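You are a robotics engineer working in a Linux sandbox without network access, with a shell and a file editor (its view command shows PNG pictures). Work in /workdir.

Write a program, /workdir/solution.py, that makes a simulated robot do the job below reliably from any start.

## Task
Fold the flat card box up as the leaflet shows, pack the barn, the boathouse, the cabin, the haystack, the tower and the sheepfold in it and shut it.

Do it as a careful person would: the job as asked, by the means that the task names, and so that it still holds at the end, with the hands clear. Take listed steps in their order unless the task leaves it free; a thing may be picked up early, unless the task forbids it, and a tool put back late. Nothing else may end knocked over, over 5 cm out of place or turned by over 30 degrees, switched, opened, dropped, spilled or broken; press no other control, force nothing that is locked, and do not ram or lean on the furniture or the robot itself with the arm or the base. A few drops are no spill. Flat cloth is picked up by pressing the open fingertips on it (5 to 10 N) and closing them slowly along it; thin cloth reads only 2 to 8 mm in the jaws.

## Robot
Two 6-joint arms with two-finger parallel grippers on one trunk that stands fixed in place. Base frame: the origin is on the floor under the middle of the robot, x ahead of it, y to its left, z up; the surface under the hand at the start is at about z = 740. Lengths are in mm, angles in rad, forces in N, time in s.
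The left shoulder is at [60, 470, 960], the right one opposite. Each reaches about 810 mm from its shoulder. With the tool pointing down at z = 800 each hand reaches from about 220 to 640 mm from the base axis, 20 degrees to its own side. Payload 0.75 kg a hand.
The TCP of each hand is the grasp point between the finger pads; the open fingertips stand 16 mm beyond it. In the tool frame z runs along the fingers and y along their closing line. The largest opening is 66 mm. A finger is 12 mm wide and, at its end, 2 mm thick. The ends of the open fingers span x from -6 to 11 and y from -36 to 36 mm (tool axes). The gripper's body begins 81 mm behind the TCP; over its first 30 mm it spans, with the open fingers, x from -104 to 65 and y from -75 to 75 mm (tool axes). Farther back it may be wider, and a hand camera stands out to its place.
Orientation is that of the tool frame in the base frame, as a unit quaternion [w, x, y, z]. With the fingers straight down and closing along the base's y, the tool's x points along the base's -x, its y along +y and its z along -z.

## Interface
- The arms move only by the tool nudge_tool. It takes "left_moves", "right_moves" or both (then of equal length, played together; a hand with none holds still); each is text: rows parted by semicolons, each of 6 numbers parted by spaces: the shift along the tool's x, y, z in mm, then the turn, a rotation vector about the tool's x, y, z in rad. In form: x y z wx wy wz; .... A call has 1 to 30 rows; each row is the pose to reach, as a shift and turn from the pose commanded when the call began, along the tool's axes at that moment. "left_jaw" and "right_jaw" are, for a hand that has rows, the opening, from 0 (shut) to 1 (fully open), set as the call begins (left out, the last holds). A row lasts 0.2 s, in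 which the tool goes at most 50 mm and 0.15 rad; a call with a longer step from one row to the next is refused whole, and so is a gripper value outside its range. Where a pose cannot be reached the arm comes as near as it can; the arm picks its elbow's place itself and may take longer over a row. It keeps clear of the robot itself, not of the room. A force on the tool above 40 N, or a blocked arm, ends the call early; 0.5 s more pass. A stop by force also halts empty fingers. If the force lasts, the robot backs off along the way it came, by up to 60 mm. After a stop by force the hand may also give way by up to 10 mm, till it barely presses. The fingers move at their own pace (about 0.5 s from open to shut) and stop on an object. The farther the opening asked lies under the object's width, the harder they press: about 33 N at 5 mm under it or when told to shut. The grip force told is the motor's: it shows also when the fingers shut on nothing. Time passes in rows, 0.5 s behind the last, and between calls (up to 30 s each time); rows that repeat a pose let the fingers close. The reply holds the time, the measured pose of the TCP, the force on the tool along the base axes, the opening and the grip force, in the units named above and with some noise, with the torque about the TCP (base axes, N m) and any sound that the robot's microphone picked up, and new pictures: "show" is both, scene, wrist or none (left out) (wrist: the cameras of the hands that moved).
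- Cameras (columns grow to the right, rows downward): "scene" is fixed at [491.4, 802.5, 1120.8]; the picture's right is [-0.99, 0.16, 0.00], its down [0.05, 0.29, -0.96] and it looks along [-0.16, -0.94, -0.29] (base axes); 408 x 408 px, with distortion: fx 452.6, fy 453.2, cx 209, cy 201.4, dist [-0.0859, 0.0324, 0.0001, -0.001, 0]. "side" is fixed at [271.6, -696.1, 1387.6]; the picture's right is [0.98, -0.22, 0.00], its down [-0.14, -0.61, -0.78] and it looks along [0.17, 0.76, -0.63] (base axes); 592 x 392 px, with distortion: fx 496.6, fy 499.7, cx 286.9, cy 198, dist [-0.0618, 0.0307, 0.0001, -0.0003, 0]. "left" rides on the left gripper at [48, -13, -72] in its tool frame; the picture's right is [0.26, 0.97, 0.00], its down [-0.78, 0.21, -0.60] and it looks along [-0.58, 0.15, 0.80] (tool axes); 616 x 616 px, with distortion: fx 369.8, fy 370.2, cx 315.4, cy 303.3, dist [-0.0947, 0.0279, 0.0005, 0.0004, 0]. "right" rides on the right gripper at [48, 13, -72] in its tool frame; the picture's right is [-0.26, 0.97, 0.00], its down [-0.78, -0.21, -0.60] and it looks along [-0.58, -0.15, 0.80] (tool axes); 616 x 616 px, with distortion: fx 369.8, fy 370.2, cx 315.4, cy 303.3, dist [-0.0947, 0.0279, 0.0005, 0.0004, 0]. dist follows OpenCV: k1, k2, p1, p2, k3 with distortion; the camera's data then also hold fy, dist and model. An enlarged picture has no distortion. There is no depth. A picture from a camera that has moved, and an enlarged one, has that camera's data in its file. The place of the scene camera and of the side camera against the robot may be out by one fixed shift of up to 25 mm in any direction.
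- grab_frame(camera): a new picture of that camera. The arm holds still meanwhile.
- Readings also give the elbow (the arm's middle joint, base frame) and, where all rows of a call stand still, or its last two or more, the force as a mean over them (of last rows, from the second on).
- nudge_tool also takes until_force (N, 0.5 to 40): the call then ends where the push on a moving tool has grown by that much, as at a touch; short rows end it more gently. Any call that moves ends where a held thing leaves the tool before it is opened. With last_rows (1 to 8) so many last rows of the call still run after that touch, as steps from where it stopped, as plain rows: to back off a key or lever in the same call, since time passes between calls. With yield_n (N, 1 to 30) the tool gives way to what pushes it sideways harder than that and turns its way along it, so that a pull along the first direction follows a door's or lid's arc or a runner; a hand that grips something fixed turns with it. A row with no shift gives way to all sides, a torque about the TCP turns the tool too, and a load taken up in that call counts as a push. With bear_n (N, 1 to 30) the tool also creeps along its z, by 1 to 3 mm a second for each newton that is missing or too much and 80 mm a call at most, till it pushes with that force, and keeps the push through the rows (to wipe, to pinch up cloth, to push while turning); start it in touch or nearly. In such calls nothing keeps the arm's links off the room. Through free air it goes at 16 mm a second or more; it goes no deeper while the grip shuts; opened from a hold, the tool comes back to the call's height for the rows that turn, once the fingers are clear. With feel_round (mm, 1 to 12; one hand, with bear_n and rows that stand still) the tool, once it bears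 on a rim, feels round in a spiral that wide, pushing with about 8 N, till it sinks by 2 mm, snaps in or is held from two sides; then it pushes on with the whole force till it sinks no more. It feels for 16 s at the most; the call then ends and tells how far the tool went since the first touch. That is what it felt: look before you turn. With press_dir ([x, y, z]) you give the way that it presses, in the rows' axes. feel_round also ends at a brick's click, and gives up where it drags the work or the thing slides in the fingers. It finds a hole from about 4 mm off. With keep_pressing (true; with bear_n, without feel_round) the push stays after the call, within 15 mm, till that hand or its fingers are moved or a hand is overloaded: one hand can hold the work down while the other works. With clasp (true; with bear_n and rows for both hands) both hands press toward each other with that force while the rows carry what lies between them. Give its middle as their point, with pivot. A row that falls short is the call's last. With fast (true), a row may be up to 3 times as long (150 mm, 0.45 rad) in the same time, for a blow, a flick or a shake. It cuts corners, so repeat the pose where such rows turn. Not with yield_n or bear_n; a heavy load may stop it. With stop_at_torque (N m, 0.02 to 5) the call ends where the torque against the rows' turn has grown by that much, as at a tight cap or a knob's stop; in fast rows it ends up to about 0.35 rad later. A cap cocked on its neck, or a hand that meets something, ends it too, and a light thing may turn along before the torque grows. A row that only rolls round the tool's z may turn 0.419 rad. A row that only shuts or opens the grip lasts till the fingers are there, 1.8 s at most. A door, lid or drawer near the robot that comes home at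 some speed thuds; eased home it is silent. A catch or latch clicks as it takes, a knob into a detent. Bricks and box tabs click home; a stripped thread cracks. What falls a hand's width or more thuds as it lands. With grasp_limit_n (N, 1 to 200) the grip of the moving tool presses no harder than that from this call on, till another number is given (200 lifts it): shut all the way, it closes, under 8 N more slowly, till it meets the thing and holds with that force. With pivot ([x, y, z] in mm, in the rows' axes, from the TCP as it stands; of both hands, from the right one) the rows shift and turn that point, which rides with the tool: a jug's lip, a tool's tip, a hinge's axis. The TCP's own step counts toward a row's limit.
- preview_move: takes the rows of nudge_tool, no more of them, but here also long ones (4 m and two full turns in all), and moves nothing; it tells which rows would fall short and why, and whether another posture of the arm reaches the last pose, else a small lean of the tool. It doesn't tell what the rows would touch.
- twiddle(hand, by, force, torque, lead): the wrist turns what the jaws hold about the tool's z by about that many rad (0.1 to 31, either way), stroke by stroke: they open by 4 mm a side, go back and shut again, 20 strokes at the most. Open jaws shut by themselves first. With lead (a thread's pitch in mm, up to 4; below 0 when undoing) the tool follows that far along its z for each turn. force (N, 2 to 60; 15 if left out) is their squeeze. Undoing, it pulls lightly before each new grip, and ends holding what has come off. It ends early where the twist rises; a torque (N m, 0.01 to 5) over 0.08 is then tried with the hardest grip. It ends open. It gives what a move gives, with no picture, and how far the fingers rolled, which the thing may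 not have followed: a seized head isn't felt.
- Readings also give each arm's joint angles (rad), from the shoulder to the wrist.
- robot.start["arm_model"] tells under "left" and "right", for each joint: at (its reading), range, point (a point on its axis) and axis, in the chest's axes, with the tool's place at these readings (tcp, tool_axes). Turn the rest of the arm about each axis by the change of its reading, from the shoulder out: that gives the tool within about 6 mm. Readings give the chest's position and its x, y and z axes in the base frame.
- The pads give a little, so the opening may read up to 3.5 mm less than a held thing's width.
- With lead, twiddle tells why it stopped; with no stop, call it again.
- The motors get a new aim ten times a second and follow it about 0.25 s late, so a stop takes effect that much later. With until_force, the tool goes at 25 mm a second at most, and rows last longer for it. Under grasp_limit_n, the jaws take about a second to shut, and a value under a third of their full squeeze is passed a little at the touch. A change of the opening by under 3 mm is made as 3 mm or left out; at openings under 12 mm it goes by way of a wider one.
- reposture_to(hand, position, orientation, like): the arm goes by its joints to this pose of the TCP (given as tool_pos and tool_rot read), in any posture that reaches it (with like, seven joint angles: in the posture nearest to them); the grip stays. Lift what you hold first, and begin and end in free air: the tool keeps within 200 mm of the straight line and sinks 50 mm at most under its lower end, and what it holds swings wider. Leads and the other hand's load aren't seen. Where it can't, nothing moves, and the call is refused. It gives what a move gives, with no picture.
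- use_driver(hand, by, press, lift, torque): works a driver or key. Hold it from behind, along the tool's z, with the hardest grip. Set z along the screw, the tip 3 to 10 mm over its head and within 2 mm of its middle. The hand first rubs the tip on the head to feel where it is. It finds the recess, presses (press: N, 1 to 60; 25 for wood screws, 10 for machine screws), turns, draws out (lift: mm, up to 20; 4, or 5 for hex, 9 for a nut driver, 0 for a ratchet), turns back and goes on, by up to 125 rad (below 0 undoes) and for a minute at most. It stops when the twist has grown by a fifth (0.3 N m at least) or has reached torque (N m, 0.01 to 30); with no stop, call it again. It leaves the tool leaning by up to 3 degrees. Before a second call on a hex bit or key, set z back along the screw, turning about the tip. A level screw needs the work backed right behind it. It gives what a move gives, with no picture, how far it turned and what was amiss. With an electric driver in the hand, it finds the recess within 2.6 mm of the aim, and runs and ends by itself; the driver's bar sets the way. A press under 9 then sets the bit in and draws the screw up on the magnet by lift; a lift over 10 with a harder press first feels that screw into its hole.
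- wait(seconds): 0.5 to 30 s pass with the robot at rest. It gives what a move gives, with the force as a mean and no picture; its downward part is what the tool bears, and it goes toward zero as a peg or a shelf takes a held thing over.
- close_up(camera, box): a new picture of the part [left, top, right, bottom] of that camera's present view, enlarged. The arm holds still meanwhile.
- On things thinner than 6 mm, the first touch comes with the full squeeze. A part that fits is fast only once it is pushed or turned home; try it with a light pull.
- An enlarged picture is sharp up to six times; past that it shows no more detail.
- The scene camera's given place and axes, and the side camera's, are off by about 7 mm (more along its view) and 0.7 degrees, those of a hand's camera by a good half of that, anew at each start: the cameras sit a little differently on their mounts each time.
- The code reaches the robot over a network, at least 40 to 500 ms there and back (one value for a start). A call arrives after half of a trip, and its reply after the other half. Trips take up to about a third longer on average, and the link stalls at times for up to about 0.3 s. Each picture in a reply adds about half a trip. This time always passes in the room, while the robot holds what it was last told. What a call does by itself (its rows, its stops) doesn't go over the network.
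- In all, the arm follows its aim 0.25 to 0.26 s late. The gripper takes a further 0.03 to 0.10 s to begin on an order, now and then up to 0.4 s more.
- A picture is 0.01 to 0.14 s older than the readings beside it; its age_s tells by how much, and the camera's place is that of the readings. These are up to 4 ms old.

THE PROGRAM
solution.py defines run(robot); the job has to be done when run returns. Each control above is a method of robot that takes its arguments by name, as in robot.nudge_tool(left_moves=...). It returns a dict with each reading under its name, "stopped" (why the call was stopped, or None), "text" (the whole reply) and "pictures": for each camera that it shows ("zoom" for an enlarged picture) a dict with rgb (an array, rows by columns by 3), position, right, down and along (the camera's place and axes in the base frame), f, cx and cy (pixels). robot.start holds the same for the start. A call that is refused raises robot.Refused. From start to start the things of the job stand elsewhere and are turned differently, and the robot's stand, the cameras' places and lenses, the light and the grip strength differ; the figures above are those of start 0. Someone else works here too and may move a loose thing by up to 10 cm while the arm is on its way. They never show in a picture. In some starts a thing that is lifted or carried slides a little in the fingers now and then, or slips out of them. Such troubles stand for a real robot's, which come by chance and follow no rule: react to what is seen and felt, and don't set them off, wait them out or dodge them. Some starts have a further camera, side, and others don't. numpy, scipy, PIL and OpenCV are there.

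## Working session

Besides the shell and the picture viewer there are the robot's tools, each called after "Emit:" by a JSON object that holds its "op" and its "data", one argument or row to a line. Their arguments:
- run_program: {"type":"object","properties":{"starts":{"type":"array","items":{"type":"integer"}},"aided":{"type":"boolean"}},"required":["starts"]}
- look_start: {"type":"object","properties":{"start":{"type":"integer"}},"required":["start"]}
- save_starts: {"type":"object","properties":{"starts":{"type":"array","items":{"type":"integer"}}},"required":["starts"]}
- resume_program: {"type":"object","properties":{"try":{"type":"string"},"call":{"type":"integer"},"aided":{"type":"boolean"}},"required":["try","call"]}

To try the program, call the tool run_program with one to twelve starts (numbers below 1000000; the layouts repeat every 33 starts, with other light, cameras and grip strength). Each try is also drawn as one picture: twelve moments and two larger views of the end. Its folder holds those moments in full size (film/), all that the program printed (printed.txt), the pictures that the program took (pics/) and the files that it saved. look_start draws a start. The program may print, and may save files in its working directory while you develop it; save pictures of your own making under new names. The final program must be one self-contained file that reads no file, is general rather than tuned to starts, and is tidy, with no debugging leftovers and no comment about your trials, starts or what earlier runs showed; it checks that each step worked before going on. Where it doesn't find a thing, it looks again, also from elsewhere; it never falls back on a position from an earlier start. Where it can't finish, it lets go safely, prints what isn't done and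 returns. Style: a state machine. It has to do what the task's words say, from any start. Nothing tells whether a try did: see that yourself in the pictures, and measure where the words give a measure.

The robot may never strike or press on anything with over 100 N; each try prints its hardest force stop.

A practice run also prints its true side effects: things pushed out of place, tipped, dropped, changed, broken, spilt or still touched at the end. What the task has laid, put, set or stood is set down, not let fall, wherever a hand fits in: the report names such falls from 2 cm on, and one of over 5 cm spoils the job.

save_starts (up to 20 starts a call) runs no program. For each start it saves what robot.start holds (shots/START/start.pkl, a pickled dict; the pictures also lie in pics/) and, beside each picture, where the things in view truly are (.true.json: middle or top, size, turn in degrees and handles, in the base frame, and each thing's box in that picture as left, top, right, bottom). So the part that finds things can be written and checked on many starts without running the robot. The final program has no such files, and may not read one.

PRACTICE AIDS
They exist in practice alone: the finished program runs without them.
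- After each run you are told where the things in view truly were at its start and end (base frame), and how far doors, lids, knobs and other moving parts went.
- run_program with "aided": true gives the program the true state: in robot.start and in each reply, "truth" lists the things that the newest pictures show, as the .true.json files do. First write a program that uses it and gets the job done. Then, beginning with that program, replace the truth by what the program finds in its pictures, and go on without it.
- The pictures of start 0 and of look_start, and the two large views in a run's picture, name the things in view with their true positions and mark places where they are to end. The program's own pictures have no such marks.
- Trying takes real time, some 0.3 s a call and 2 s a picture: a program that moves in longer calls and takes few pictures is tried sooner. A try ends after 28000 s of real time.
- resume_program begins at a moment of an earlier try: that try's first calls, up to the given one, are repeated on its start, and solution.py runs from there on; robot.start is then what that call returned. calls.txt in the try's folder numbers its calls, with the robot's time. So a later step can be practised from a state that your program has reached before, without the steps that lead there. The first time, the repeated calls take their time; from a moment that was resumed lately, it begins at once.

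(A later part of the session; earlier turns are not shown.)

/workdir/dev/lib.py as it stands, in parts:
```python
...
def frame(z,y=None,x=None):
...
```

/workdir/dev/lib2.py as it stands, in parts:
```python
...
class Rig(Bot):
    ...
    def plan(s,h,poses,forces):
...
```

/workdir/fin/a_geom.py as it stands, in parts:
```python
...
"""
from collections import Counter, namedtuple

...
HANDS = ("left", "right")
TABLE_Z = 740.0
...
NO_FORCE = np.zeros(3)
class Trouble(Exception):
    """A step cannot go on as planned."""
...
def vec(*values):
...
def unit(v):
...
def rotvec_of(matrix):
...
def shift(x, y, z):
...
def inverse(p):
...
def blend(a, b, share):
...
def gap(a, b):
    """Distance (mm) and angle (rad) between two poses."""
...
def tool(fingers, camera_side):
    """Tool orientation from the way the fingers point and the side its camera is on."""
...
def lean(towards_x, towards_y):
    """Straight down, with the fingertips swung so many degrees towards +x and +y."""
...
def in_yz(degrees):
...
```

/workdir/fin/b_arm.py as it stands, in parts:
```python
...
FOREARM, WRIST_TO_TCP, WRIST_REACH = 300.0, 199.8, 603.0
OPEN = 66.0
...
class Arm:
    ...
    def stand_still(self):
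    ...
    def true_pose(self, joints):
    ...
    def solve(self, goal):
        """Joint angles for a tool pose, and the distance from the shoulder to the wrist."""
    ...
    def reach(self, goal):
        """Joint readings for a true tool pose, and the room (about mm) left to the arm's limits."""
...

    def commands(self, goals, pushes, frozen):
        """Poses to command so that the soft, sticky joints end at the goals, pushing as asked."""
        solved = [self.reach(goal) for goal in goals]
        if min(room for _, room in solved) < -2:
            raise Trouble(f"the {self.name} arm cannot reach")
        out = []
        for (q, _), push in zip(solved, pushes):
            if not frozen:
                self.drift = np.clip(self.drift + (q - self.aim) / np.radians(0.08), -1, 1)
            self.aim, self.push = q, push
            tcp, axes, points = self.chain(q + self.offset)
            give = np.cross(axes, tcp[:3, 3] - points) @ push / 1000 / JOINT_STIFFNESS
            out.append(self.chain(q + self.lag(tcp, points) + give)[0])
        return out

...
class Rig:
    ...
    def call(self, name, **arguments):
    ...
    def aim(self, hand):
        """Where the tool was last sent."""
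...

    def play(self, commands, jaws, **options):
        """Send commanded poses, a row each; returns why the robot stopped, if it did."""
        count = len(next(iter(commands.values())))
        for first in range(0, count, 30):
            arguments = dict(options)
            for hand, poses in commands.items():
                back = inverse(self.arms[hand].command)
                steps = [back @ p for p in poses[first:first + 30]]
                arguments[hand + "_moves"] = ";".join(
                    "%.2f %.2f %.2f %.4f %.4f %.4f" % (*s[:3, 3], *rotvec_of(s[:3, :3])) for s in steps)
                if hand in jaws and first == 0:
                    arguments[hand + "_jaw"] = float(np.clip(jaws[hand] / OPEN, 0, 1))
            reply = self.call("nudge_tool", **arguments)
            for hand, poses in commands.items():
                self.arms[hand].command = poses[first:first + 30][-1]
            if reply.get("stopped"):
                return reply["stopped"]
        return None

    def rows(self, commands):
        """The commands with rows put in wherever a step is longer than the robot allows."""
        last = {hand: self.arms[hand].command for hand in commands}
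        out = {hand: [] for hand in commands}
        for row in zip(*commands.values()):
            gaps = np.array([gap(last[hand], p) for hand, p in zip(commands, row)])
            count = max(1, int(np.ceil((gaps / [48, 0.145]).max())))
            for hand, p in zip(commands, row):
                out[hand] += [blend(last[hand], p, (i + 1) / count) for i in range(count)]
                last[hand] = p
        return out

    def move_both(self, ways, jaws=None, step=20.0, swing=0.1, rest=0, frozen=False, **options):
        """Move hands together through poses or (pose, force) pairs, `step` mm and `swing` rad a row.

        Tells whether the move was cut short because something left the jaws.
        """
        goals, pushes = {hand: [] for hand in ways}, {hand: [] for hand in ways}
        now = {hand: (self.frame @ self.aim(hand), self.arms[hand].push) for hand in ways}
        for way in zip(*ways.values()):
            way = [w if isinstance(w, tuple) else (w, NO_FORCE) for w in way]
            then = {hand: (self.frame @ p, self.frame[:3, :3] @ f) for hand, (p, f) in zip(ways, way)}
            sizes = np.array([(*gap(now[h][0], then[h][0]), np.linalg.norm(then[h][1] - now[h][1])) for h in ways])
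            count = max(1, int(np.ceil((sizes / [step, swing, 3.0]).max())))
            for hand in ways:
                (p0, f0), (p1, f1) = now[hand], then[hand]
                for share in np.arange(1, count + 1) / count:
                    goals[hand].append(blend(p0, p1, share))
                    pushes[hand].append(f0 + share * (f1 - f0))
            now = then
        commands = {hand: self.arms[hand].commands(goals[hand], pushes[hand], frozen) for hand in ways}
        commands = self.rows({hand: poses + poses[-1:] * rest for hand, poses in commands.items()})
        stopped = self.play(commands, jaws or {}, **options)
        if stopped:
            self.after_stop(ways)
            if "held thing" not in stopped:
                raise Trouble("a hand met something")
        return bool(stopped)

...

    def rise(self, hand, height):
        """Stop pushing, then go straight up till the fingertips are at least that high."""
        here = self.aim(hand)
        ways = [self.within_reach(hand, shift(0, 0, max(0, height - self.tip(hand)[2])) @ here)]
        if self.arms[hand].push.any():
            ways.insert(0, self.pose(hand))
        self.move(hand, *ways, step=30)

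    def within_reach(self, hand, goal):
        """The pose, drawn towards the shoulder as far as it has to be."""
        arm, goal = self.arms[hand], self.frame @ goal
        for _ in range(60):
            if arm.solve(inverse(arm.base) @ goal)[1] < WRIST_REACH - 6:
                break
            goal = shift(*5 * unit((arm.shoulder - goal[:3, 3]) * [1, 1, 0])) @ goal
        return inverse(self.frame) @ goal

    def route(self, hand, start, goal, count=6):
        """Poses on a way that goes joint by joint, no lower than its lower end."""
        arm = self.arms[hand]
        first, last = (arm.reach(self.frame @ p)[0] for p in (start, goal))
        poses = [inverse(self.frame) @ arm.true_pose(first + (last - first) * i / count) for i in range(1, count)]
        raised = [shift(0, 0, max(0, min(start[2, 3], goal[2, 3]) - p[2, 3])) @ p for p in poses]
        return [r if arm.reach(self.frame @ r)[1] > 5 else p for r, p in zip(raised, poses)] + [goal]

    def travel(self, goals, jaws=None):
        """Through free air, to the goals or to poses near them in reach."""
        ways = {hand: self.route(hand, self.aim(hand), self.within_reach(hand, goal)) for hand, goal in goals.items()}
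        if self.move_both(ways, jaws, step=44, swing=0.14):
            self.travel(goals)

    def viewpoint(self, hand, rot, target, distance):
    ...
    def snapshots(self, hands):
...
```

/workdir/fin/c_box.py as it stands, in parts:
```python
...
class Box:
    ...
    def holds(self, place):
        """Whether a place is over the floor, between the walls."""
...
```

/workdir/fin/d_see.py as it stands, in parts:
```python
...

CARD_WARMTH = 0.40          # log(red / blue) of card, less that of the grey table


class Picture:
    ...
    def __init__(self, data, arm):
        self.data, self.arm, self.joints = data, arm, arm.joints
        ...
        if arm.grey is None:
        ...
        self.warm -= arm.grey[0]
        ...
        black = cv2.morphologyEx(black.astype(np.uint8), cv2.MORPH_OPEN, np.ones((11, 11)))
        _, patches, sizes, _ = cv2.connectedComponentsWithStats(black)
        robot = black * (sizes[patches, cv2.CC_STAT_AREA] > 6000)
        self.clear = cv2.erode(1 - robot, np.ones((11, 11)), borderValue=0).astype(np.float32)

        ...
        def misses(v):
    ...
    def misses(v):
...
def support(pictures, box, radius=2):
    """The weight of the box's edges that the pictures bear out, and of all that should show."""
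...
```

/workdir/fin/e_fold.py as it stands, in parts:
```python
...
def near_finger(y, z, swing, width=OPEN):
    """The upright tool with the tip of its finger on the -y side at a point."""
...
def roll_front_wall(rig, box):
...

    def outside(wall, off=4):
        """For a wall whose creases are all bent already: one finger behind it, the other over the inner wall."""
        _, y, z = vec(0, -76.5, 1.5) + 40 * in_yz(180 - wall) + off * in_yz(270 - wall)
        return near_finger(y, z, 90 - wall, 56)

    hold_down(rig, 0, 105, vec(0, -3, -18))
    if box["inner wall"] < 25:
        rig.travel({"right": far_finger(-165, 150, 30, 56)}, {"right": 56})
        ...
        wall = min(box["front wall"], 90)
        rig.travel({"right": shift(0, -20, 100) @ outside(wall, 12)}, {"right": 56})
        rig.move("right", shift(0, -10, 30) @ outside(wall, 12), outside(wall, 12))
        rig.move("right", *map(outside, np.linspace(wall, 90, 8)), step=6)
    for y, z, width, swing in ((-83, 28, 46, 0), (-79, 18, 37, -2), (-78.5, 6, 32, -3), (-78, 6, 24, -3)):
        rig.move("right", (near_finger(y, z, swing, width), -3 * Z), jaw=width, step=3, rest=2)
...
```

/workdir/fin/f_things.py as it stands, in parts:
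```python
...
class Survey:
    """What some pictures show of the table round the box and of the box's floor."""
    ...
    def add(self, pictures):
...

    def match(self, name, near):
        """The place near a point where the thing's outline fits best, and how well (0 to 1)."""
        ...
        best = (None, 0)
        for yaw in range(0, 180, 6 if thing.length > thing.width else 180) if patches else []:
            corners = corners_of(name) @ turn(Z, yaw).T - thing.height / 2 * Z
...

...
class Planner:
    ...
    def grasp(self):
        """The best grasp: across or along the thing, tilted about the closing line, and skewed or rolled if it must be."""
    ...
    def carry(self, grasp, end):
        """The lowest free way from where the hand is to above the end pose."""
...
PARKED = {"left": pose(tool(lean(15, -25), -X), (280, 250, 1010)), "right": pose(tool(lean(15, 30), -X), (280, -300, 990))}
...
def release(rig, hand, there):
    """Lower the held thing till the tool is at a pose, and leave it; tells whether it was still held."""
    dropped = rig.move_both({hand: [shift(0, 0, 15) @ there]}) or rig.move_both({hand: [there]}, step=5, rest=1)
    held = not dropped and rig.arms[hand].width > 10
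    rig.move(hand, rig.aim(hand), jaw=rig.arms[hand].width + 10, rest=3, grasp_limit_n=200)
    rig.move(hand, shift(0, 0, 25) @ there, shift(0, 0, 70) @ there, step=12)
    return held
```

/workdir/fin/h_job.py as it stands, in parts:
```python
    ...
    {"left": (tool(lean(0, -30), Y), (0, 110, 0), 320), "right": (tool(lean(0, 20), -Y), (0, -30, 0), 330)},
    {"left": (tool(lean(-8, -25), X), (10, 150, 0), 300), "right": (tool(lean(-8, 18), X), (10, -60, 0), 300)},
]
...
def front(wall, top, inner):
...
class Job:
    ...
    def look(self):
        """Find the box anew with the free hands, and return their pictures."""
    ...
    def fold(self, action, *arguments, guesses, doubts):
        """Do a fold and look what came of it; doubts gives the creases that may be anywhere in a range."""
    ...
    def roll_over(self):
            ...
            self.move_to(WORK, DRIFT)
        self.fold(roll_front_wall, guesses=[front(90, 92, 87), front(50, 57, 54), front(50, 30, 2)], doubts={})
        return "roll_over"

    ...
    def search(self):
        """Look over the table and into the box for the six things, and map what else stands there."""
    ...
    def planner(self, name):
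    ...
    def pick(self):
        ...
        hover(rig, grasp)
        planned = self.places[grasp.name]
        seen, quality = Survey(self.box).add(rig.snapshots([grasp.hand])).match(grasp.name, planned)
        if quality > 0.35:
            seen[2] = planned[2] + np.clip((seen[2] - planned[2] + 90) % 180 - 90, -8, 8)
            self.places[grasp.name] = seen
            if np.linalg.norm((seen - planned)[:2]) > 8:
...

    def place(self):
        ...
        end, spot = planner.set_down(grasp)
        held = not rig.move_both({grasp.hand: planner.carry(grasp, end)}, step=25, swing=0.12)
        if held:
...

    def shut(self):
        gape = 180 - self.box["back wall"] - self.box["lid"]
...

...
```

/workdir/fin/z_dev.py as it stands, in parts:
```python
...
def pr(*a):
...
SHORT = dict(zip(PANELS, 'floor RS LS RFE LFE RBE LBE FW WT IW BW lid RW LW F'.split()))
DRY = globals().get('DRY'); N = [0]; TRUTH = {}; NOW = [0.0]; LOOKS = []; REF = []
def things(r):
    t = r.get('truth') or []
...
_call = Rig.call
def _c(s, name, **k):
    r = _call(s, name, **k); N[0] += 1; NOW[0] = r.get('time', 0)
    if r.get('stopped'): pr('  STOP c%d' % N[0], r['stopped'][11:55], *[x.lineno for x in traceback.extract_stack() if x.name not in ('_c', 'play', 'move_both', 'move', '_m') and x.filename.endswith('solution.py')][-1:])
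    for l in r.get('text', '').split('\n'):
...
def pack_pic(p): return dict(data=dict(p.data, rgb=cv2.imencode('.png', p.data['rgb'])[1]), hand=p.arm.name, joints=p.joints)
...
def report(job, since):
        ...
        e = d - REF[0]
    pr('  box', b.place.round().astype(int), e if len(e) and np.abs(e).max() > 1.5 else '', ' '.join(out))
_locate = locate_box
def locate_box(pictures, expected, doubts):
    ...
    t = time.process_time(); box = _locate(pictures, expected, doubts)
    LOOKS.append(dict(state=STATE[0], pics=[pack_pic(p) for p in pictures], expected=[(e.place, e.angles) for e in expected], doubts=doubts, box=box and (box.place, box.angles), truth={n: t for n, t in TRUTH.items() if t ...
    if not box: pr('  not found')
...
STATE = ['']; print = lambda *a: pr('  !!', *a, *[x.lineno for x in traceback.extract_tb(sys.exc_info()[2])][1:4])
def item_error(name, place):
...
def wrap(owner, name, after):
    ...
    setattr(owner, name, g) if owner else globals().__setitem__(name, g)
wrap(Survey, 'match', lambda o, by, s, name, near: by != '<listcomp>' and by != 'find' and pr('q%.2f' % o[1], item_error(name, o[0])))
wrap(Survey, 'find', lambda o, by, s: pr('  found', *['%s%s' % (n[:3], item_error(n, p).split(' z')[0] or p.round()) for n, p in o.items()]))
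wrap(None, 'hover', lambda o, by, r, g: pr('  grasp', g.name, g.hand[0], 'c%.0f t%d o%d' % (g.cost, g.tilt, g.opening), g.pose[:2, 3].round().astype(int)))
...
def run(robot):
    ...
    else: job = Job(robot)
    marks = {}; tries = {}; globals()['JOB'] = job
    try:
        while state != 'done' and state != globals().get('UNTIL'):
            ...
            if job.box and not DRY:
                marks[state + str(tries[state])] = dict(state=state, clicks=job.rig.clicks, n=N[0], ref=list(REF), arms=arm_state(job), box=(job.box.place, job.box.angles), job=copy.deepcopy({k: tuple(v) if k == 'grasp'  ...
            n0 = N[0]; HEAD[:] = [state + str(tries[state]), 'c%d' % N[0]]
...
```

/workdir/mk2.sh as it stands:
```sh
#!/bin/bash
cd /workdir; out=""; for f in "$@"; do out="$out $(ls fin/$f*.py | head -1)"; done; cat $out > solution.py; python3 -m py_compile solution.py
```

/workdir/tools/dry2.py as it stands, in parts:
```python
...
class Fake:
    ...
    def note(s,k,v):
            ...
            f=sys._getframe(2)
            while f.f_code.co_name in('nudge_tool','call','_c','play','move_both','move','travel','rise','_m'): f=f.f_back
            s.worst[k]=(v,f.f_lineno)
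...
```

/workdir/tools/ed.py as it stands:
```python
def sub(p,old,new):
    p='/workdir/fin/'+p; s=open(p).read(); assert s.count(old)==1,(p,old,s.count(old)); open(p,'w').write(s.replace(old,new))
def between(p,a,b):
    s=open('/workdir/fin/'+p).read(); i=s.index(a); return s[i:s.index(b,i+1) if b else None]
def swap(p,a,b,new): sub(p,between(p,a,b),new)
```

```bash
cd /workdir/tools && grep -A1 "^place2" ../runs/068_start16/o.txt | cut -c1-120 | head -1; python3 - <<'E'
from ed import *
p='b_arm.py'
swap(p,"    def commands(self, goals","        if min(room",'''    def commands(self, plan, frozen):
        """Poses to command so that the soft, sticky joints follow a plan of (pose, force) rows."""
        solved = [self.reach(goal) for goal, _ in plan]
''')
sub(p,"for (q, _), push in zip(solved, pushes):","for (q, _), (_, push) in zip(solved, plan):")
swap(p,"    def play(self","    def rows(",'''    def play(self, commands, jaws, **options):
        """Send commanded poses, a row each; if the robot stops, returns the number of rows played and its reason."""
        count = len(next(iter(commands.values())))
        for first in range(0, count, 30):
            arguments = dict(options)
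            for hand, poses in commands.items():
                back = inverse(self.arms[hand].command)
                steps = [back @ p for p in poses[first:first + 30]]
                arguments[hand + "_moves"] = ";".join(
                    "%.2f %.2f %.2f %.4f %.4f %.4f" % (*s[:3, 3], *rotvec_of(s[:3, :3])) for s in steps)
                if hand in jaws and first == 0:
                    arguments[hand + "_jaw"] = float(np.clip(jaws[hand] / OPEN, 0, 1))
            reason = self.call("nudge_tool", **arguments).get("stopped")
            for hand, poses in commands.items():
                self.arms[hand].command = poses[first:first + 30][-1]
            if reason:
                row = re.search(r"row (\\d+)", reason)
                return first + (int(row[1]) if row else 30), reason
        return None

''')
swap(p,"    def move_both(self","    def rise(",'''    def follow(self, plans, jaws, frozen, **options):
        """Play plans to their end, and tell whether something left the jaws meanwhile.

        A hand that is stopped while it presses hard on purpose goes on with less force.
        """
        commands = self.rows({hand: self.arms[hand].commands(plan, frozen) for hand, plan in plans.items()})
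        stop = self.play(commands, jaws, **options)
        if not stop:
            return False
        played, reason = stop
        left = {hand: plan[min(len(plan) * played // len(commands[hand]), len(plan) - 1):] for hand, plan in plans.items()}
        holding = {hand: [(arm.true_pose(arm.aim), arm.push)] * 3
                   for hand, arm in self.arms.items() if hand not in plans and arm.push.any()}
        for arm in self.arms.values():
            arm.stand_still()
        slipped = "held thing" in reason
        if not slipped:
            hand = "left" if "left hand" in reason else "right"
            owner = left if hand in plans else holding
            if hand not in owner or np.linalg.norm(owner[hand][0][1]) < 10:
                raise Trouble(f"the {hand} hand met something")
            owner[hand] = [(goal, 0.8 * push) for goal, push in owner[hand]]
        if holding:
            self.follow(holding, {}, True)
        return self.follow(left, jaws, frozen, **options) or slipped

    def move_both(self, ways, jaws=None, step=20.0, swing=0.1, rest=0, frozen=False, **options):
        """Move hands together through poses or (pose, force) pairs, `step` mm and `swing` rad a row."""
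        plans = {hand: [] for hand in ways}
        now = {hand: (self.frame @ self.aim(hand), self.arms[hand].push) for hand in ways}
        for way in zip(*ways.values()):
            way = [w if isinstance(w, tuple) else (w, NO_FORCE) for w in way]
            then = {hand: (self.frame @ p, self.frame[:3, :3] @ f) for hand, (p, f) in zip(ways, way)}
            sizes = np.array([(*gap(now[h][0], then[h][0]), np.linalg.norm(then[h][1] - now[h][1])) for h in ways])
            count = max(1, int(np.ceil((sizes / [step, swing, 3.0]).max())))
            for hand in ways:
                (p0, f0), (p1, f1) = now[hand], then[hand]
                plans[hand] += [(blend(p0, p1, share), f0 + share * (f1 - f0)) for share in np.arange(1, count + 1) / count]
            now = then
        return self.follow({hand: plan + plan[-1:] * rest for hand, plan in plans.items()}, jaws or {}, frozen, **options)

    def move(self, hand, *ways, jaw=None, **options):
        return self.move_both({hand: ways}, {} if jaw is None else {hand: jaw}, **options)

''')
sub(p,'''        if self.move_both(ways, jaws, step=44, swing=0.14):
            self.travel(goals)
''','''        self.move_both(ways, jaws, step=44, swing=0.14)
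''')
swap(p,"    def within_reach(","    def route(",'''    def within_reach(self, hand, goal):
        """The pose, drawn towards the shoulder and kept off the joints' limits as far as it has to be."""
        arm, goal = self.arms[hand], self.frame @ goal
        for _ in range(60):
            if arm.solve(inverse(arm.base) @ goal)[1] < WRIST_REACH - 6:
                break
            goal = shift(*5 * unit((arm.shoulder - goal[:3, 3]) * [1, 1, 0])) @ goal
        return inverse(self.frame) @ arm.true_pose(np.clip(arm.reach(goal)[0], *arm.limits.T))

''')
sub('a_geom.py',"from collections import","import re\nfrom collections import")
p='f_things.py'
sub(p,'''    dropped = rig.move_both({hand: [shift(0, 0, 15) @ there]}) or rig.move_both({hand: [there]}, step=5, rest=1)
    held = not dropped and rig.arms[hand].width > 10
''','''    rig.move(hand, shift(0, 0, 15) @ there)
    rig.move(hand, there, step=5, rest=1)
''')
sub(p,'''and leave it; tells whether it was still held."""''','''and leave it there."""''')
sub(p,"    return held\n","")
sub(p,"    def match(self, name, near):","    def match(self, name, near, yaws=range(0, 180, 6)):")
sub(p,"for yaw in range(0, 180, 6 if thing.length > thing.width else 180) if patches else []:","for yaw in (yaws if thing.length > thing.width else yaws[:1]) if patches else []:")
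p='h_job.py'
sub(p,'''(tool(lean(-8, -25), X), (10, 150, 0), 300), "right": (tool(lean(-8, 18), X), (10, -60, 0), 300)''','''(tool(lean(-8, -25), (1, 0.5, 0)), (10, 150, 0), 300),
     "right": (tool(lean(-8, 18), (1, -0.3, 0)), (10, -60, 0), 300)''')
sub(p,'''.match(grasp.name, planned)
        if quality > 0.35:
            seen[2] = planned[2] + np.clip((seen[2] - planned[2] + 90) % 180 - 90, -8, 8)
''','''.match(grasp.name, planned, yaws)
        if quality > 0.3:
''')
sub(p,'''        planned = self.places[grasp.name]
''','''        planned = self.places[grasp.name]
        yaws = planned[2] + vec(0, -4, 4, -8, 8)
''')
swap(p,"        held = not rig.move_both(","    def shut(",'''        if not rig.move(grasp.hand, *planner.carry(grasp, end), step=25, swing=0.12) and rig.arms[grasp.hand].width > 10:
            borne, due = support(rig.snapshots(HANDS), self.box, 5)
            if borne < 0.5 * due:
                rig.rise(grasp.hand, TABLE_Z + 200)
                rig.travel(PARKED)
                self.look()
                return "place"
            release(rig, grasp.hand, end)
        rig.move(grasp.hand, rig.aim(grasp.hand), grasp_limit_n=200)
        rig.rise(grasp.hand, TABLE_Z + 180)
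        self.grasp = None
        del self.places[grasp.name]
        pictures = self.look()
        seen, quality = Survey(self.box).add(pictures).match(grasp.name, spot)
        if quality > 0.3 and self.box.holds(seen):
            self.places[grasp.name] = seen
            return "pick"
        self.misses.append(grasp.name)
        return "search"

''')
sub(p,'''        self.fold(roll_front_wall, guesses=[front(90, 92, 87), front(50, 57, 54), front(50, 30, 2)], doubts={})
''','''        sprung = [front(50, top, inner) for top in (30, 57) for inner in (2, 28, 55)]
        self.fold(roll_front_wall, guesses=[front(90, 92, 87)] + sprung, doubts={"inner wall": (0.1, 100)})
''')
p='e_fold.py'
sub(p,'''if box["inner wall"] < 25:''','''if box["wall top"] + box["inner wall"] < 55:''')
sub(p,"return near_finger(y, z, 90 - wall, 56)","return near_finger(y, z, 0.85 * (90 - wall), 42)")
sub(p,'''        rig.travel({"right": shift(0, -20, 100) @ outside(wall, 12)}, {"right": 56})
        rig.move("right", shift(0, -10, 30) @ outside(wall, 12), outside(wall, 12))
        rig.move("right", *map(outside, np.linspace(wall, 90, 8)), step=6)
''','''        rig.travel({"right": shift(0, 0, 50) @ outside(wall, 100)}, {"right": 42})
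        rig.move("right", outside(wall, 100), outside(wall, 46), *map(outside, np.linspace(wall, 90, 8)), step=6)
''')
sub(p,"def outside(wall, off=4):","def outside(wall, radius=40):")
sub(p,"40 * in_yz(180 - wall) + off * in_yz(270 - wall)","radius * in_yz(180 - wall) + 6 * in_yz(270 - wall)")
p='d_see.py'
swap(p,"        _, patches, sizes, _ =","        self.clear =",'''        black[FINGERTIP_ROW] = 0
        _, patches, sizes, _ = cv2.connectedComponentsWithStats(black)
        reach_in = np.isin(patches, np.r_[patches[0], patches[:, 0], patches[:, -1], patches[FINGERTIP_ROW + 1:].ravel()])
        robot = black * (reach_in & (sizes[patches, cv2.CC_STAT_AREA] > 6000))
''')
sub(p,"CARD_WARMTH = 0.40          # log(red / blue) of card, less that of the grey table\n","CARD_WARMTH = 0.40          # log(red / blue) of card, less that of the grey table\nFINGERTIP_ROW = 195         # a hand's own fingers show below this row of its pictures\n")
sub(p,'''        reach_in = np.isin(patches, np.r_[patches[0], patches[:, 0], patches[:, -1], patches[FINGERTIP_ROW + 1:].ravel()])
        robot = black * (reach_in & (sizes[patches, cv2.CC_STAT_AREA] > 6000))
''','''        reaching_in = np.isin(patches, np.r_[patches[0], patches[-1], patches[:, 0], patches[:, -1]])
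        robot = black * (reaching_in & (sizes[patches, cv2.CC_STAT_AREA] > 3000))
''')
p='z_dev.py'
sub(p,"r = _call(s, name, **k); N[0] += 1;","r = _call(s, name, **k); PEAK[:] = np.maximum(PEAK, [np.linalg.norm(r.get(h + '_ft_force', 0)) for h in HANDS]); N[0] += 1;")
sub(p,"REF = []\n","REF = []; PEAK = np.zeros(2); EXTRA = []\n")
sub(p,"' '.join(out))\n_locate","' '.join(out), 'F%d/%d' % tuple(PEAK) * bool(PEAK.max() > 32)); PEAK[:] = 0\n_locate")
sub(p,"r['stopped'][11:55]","r['stopped'][11:].replace(' hand', '').replace('the ', '')[:24]")
sub(p,"'_c', 'play',","'_c', 'play', 'follow',")
sub(p,"lambda o, by, s, name, near: by != '<listcomp>' and by != 'find' and pr('q%.2f' % o[1], item_error(name, o[0])))","lambda o, by, s, name, near, *y: by in ('pick', 'place') and (pr('q%.2f' % o[1], item_error(name, o[0])), o[1] < 0.62 and EXTRA.append(dict(by=by, name=name, near=near, yaws=y, pics=[pack_pic(p) for p in s.pictures], box=(s.box.place, s.box.angles), truth=dict(TRUTH)))))")
sub(p,"wrap(Survey, 'find', lambda o, by, s: pr('  found', *['%s%s' % (n[:3], item_error(n, p).split(' z')[0] or p.round()) for n, p in o.items()]))","""def found(o, by, s):
    EXTRA.append(dict(by='find', pics=[pack_pic(p) for p in s.pictures], box=(s.box.place, s.box.angles), truth=dict(TRUTH)) if sum(e['by'] == 'find' for e in EXTRA) < 2 else dict(by=''))
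    E = {n: item_error(n, p).split(' z')[0] for n, p in o.items()}
    pr('found', len(o), *['%s%s' % (n[:3], e or o[n].round()) for n, e in E.items() if not e or (np.abs(np.array(e[1:-1].split(), int)) > [4, 4, 200 if n == 'haystack' else 10]).any()])
wrap(Survey, 'find', found)""")
sub(p,"pics=[pack_pic(p) for p in pictures], expected","pics=[pack_pic(p) for p in pictures] if STATE[0] not in ('search', 'place') or not box else [], expected")
sub(p,"tuple(v) if k == 'grasp' and v else v for k","tuple(v) if k == 'grasp' and v else np.float32(v) if k == 'furniture' and v is not None else v for k")
E
cd ..; ./mk2.sh a_ b_ c_ d_ e_ f_ h_ z_; python3 /tmp/r.py | head;  python3 tools/dry2.py all | cut -c1-70 | tr '\n' ';'; cat tools/evl.py | head -20
```

```text
place2 c313 s0.84 ; q0.00
[[-3.02 -1.79  0.06 -3.02 -1.8  -3.02]
 [ 3.02  1.19  3.08  3.02  2.17  3.02]]
('lay_out', '-jump') -9 line 330 start 25;('lay_out', 'hands') 38 line 330 start 17;('lay_out', 'plate') 21 line 330 start 9;('lay_out', 'q5') 20 line 330 start 11;('lay_out', 'room') 5 line 330 start 11;('lay_out', 'street') -14 line 330 start 11;('lay_out', 'table') 11 line 330 start 11;('survey', '-jump') -15 line 330 start 22;('survey', 'hands') 48 line 330 start 11;('survey', 'plate') 98 line 330 start 4;('survey', 'q5') 40 line 330 start 4;('survey', 'room') 17 line 330 start 22;('survey', 'street') 169 line 330 start 17;('survey', 'table') 206 line 330 start 11;"""score the tracker on recorded looks: evl.py runglob [state]"""
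import sys; sys.path.insert(0,'/workdir/tools')
from looks import *
import os
from multiprocessing import Pool
def one(run):
    D,arms=read(run); out=[]; known={}
    for i,L in enumerate(D['looks']):
        if len(sys.argv)>2 and L['state'] not in sys.argv[2:]: continue
        P=pics(L,arms); T=L['truth']; E=L['expected']; E=[Box(*e) for e in E] if isinstance(E,list) else [Box(*E)]; doubts=L['doubts']
        if not isinstance(L['expected'],list):
            tr={n:x['now'] for n,x in T.items() if 'now' in x and E[0][n] and n not in doubts and L['state'] not in('roll_over','shut')}
            E=[E[0].folded(tr)]
            if L['state']=='front_wall': E=[E[0].folded({'front wall':50,'wall top':30,'inner wall':2}),E[0].folded(dict.fromkeys(['front wall','wall top','inner wall'],.1))]; doubts={}
            if L['state']=='roll_over': E=[E[0],E[0].folded({'front wall':47,'wall top':57,'inner wall':54})]
        t=time.time(); b=G['locate_box'](P,E,doubts); t=time.time()-t
        if b is None: out.append('%s %d %s NONE'%(run,i,L['state'])); continue
        s,d=G['support'](P,b); x=text(b,T); extra=' '.join('%s=%.0f'%(SHORT[n],b[n]) for n in doubts if n not in T and 'back ear' in n and b[n]>-30)
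        if x or extra or s/(d+30)<0.75: out.append('%s %d %s q%.2f %.1fs %s %s'%(run[-7:],i,L['state'],s/(d+30),t,x,extra))
    return out
```

```bash
cd /workdir && python3 tools/evl.py '068_start1[068]' 2>&1 | grep -v "place\|search" | cut -c1-100 | grep -v "q0.[89].*s \(RFE\|LFE\|RBE\|LBE\|RS\|LS\)" | head -12; cd tools; python3 - <<'E'
from ed import *
sub('z_dev.py',"    marks = {}; tries = {}; globals()['JOB'] = job\n","    marks = {}; tries = {}; globals()['JOB'] = job; globals().get('PATCH', id)(job)\n")
sub('z_dev.py',"'play', 'follow',","'play', 'follow', '<lambda>',")
E
cd ..; sed -i "s/'_c','play',/'_c','play','follow',/" tools/dry2.py
cat > fin/g1.py <<'E'
RESUME=('068_start10','recover1'); UNTIL='back_ears'
def PATCH(job): job.guesses=[front(90, 92, 87)]+[front(50, top, inner) for top in (30, 57) for inner in (2, 28, 55)]; job.doubts={"inner wall": (0.1, 100)}
SPY={'roll_front_wall':dict(at=(0,-70,40),r=110,cam='scene',show='FW WT IW')}
E
./mk2.sh a_ b_ c_ d_ e_ f_ h_ z_ g1
```

```text
start10 6 front_wall q0.83 0.3s FW 53/50 WT 25/30 
start10 7 recover q0.83 0.4s WT 51/57 IW 48/25 
start10 8 recover q0.77 0.4s RFE 93/88 LFE 98/89 WT 37/45 IW -2/30 
start10 11 roll_over q0.57 0.9s LS 89/92 RFE 85/88 FW 44/49 WT 47/22 IW 65/76 
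start16 5 front_ears q0.79 0.5s LS 94/87 
```

Emit:
{"op": "resume_program", "data": {
  "try": "068_start10",
  "call": 164,
  "aided": true
}}

```text
start 10: the program ran to its end; ended at 527 s after 44 calls; force stops 1, the hardest at 40 N; side effects: none; picture: runs/069_start10/film.png
truly, at the start (base frame, mm): flat card box middle [289.0, -104.0, 741.0], turned 7.0 degrees; barn middle [498.0, -20.0, 752.0], turned 123.0 degrees; flat card box inside top [288.0, -102.0, 743.0], turned 7.0 degrees; boathouse middle [498.0, 120.0, 752.0], turned -165.0 degrees; cabin middle [588.0, 161.0, 751.0], turned -147.0 degrees; haystack middle [475.0, -212.0, 752.0], turned -106.0 degrees; tower middle [553.0, -16.0, 751.0], turned -146.0 degrees; sheepfold middle [572.0, -169.0, 748.0], turned -26.0 degrees; flat card box right lid wing middle [358.0, 107.0, 741.0], turned to 0.0 degrees (shut 90.0, open 0.0); flat card box lid middle [263.0, 92.0, 741.0], turned to 0.0 degrees (shut 90.0, open 0.0); flat card box lid flap middle [252.0, 183.0, 741.0], turned to 0.0 degrees (shut 90.0, open 0.0); flat card box right back ear middle [381.0, 10.0, 741.0], turned to 0.0 degrees (shut 90.0, open 0.0); flat card box back wall middle [276.0, -3.0, 741.0], turned to -0.0 degrees (shut 90.0, open 0.0); flat card box left lid wing middle [168.0, 83.0, 741.0], turned to 0.0 degrees (shut 90.0, open 0.0); flat card box front wall middle [302.0, -204.0, 741.0], turned to -0.0 degrees (shut 90.0, open 0.0); flat card box wall top middle [305.0, -232.0, 741.0], turned to -0.0 degrees (shut 90.0, open 0.0)
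truly, at the end (base frame, mm): flat card box middle [378.0, -70.0, 742.0], turned 2.0 degrees; barn middle [525.0, -20.0, 752.0], turned 97.0 degrees; flat card box inside top [378.0, -68.0, 743.0], turned 2.0 degrees; boathouse middle [508.0, 120.0, 752.0], turned -177.0 degrees; cabin middle [588.0, 161.0, 751.0], turned -147.0 degrees; haystack middle [496.0, -213.0, 752.0], turned -109.0 degrees; tower middle [555.0, -16.0, 751.0], turned -148.0 degrees; sheepfold middle [572.0, -169.0, 748.0], turned -26.0 degrees; flat card box wall top middle [380.0, -144.0, 790.0], turned to 93.9 degrees (shut 90.0, open 0.0); flat card box left front ear middle [328.0, -145.0, 766.0], turned to 89.6 degrees (shut 90.0, open 0.0); flat card box front wall middle [380.0, -147.0, 766.0], turned to 89.4 degrees (shut 90.0, open 0.0); flat card box inner wall middle [380.0, -140.0, 766.0], turned to 85.2 degrees (shut 90.0, open 0.0); flat card box right front ear middle [432.0, -142.0, 766.0], turned to 89.6 degrees (shut 90.0, open 0.0); flat card box left back ear middle [277.0, 22.0, 766.0], turned to -38.3 degrees (shut 90.0, open 0.0); flat card box left side middle [297.0, -72.0, 766.0], turned to 90.0 degrees (shut 90.0, open 0.0); flat card box back wall middle [375.0, 31.0, 742.0], turned to -0.0 degrees (shut 90.0, open 0.0)
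truly, parts that move: flat card box right lid wing turns from 90 (shut) to 0 (open) degrees: 0 at the start, 0 to 0.1 on the way, 0.1 at the end; flat card box lid turns from 90 (shut) to 0 (open) degrees: 0 at the start, 0 to 0.2 on the way, 0.1 at the end; flat card box lid flap turns from 90 (shut) to 0 (open) degrees: 0 at the start, 0 to 0 on the way, 0 at the end; flat card box right back ear turns from 90 (shut) to 0 (open) degrees: 0 at the start, -78.9 to 0 on the way, -44.3 at the end; flat card box back wall turns from 90 (shut) to 0 (open) degrees: -0 at the start, -1 to 3 on the way, -0 at the end; flat card box left lid wing turns from 90 (shut) to 0 (open) degrees: 0 at the start, 0 to 0.1 on the way, 0.1 at the end; flat card box front wall turns from 90 (shut) to 0 (open) degrees: -0 at the start, -0.4 to 90.5 on the way, 89.4 at the end; flat card box wall top turns from 90 (shut) to 0 (open) degrees: -0 at the start, -0 to 98.3 on the way, 93.9 at the end
```

```bash
cd /workdir && cat runs/069*/o.txt | tr ';' '\n' | sed 's/lag.*box/box/' | cut -c1-120
```

```text
 
 resume 068_start10 recover1 0.3
recover1 c164 box [379 -69   2]  RS 90 LS 91= RFE 90/87 LFE 90/87 RBE -44 LBE -38= FW 52= WT 54/57 IW 28/25
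roll_over1 c174 c182 @1029 r w41.8 [  1.5 -81.8  44.4] [-40.   44.8] box [ 0.5 -0.6 -0. ] FW 85 WT 79 IW 31 
 c184 @1031 r w45.6 [  2.4 -79.9  29.8] [-34.3  30.1] box [ 0.5 -0.6 -0. ] FW 87 WT 89 IW 34 
 STOP c185 row 4 (right): held thin 1031 
 c188 @1031 r w37.1 [  0.3 -78.2  20. ] [-41.2  18.8] box [ 1.5 -0.6 -0. ] FW 90 WT 97 IW 43 
 c190 @1031 r w30.6 [  2.  -78.3   7.7] [-47.8   6.1] box [ 1.5 -0.6 -0. ] FW 90 WT 97 IW 56 
 c192 @1031 r w25.8 [  2.3 -78.    7.4] [-52.3   6.1] box [ 1.5 -0.6 -0. ] FW 89 WT 95 IW 65 
 c199 @1041 r w39.4 [  0.9 -94.8   7.3] [-55.4   5.1] box [ 0.5 -0.6 -0. ] FW 90 WT 78 IW 100 
 c202 @1043 r w0.0 [ -0.6 -71.9  58.8] [-71.9  58.8] box [ 0.5 -0.6 -0. ] FW 90 WT 79 IW 100 
 c203 heard: click, click 
 c204 @1044 r w0.0 [ -2.9 -72.5  51.9] [-72.5  51.9] box [ 0.5 -0.6 -0. ] FW 90 WT 93 IW 86 
 box [378 -70   1]  RFE 85/90 FW 90= WT 94= IW 78/85
end back_ears c208 t526 cpu 3
```

```bash
cd /workdir && ./mk2.sh a_ b_ c_ d_ e_ f_ h_ z_ && cat > sum.sh <<'E'
#!/bin/bash
# short digest of runs: only lines that are out of the ordinary
cd /workdir; for d in runs/$1*; do echo "== ${d#runs/} $(tail -2 $d/o.txt | grep ^end) | $(grep -o '^[a-z_]*[0-9]*' $d/o.txt | sed 's/[0-9]*$//' | uniq -c | awk '{printf "%s%s ", substr($2,1,7), ($1>1?$1:"")}' | sed 's/survey //; s/\(pick place \)/P/g')"
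sed 's/STOP c[0-9]* row [0-9]* ([a-z]*): held thin[g ]*[0-9]* ; //g' $d/o.txt | grep -E '!!|STOP|GIVE|not found|Error|; q 0|c[0-9]* q 0|q0\.[0-4]|w[0-9]$|s0\.[0-6]|F3[6-9]|F4|/3[6-9]$|found [0-5]|found 6 [a-z]|short|thud' | cut -c1-${2:-190} | head -${3:-10}; done
E
chmod +x sum.sh
```

```text
(no output)
```

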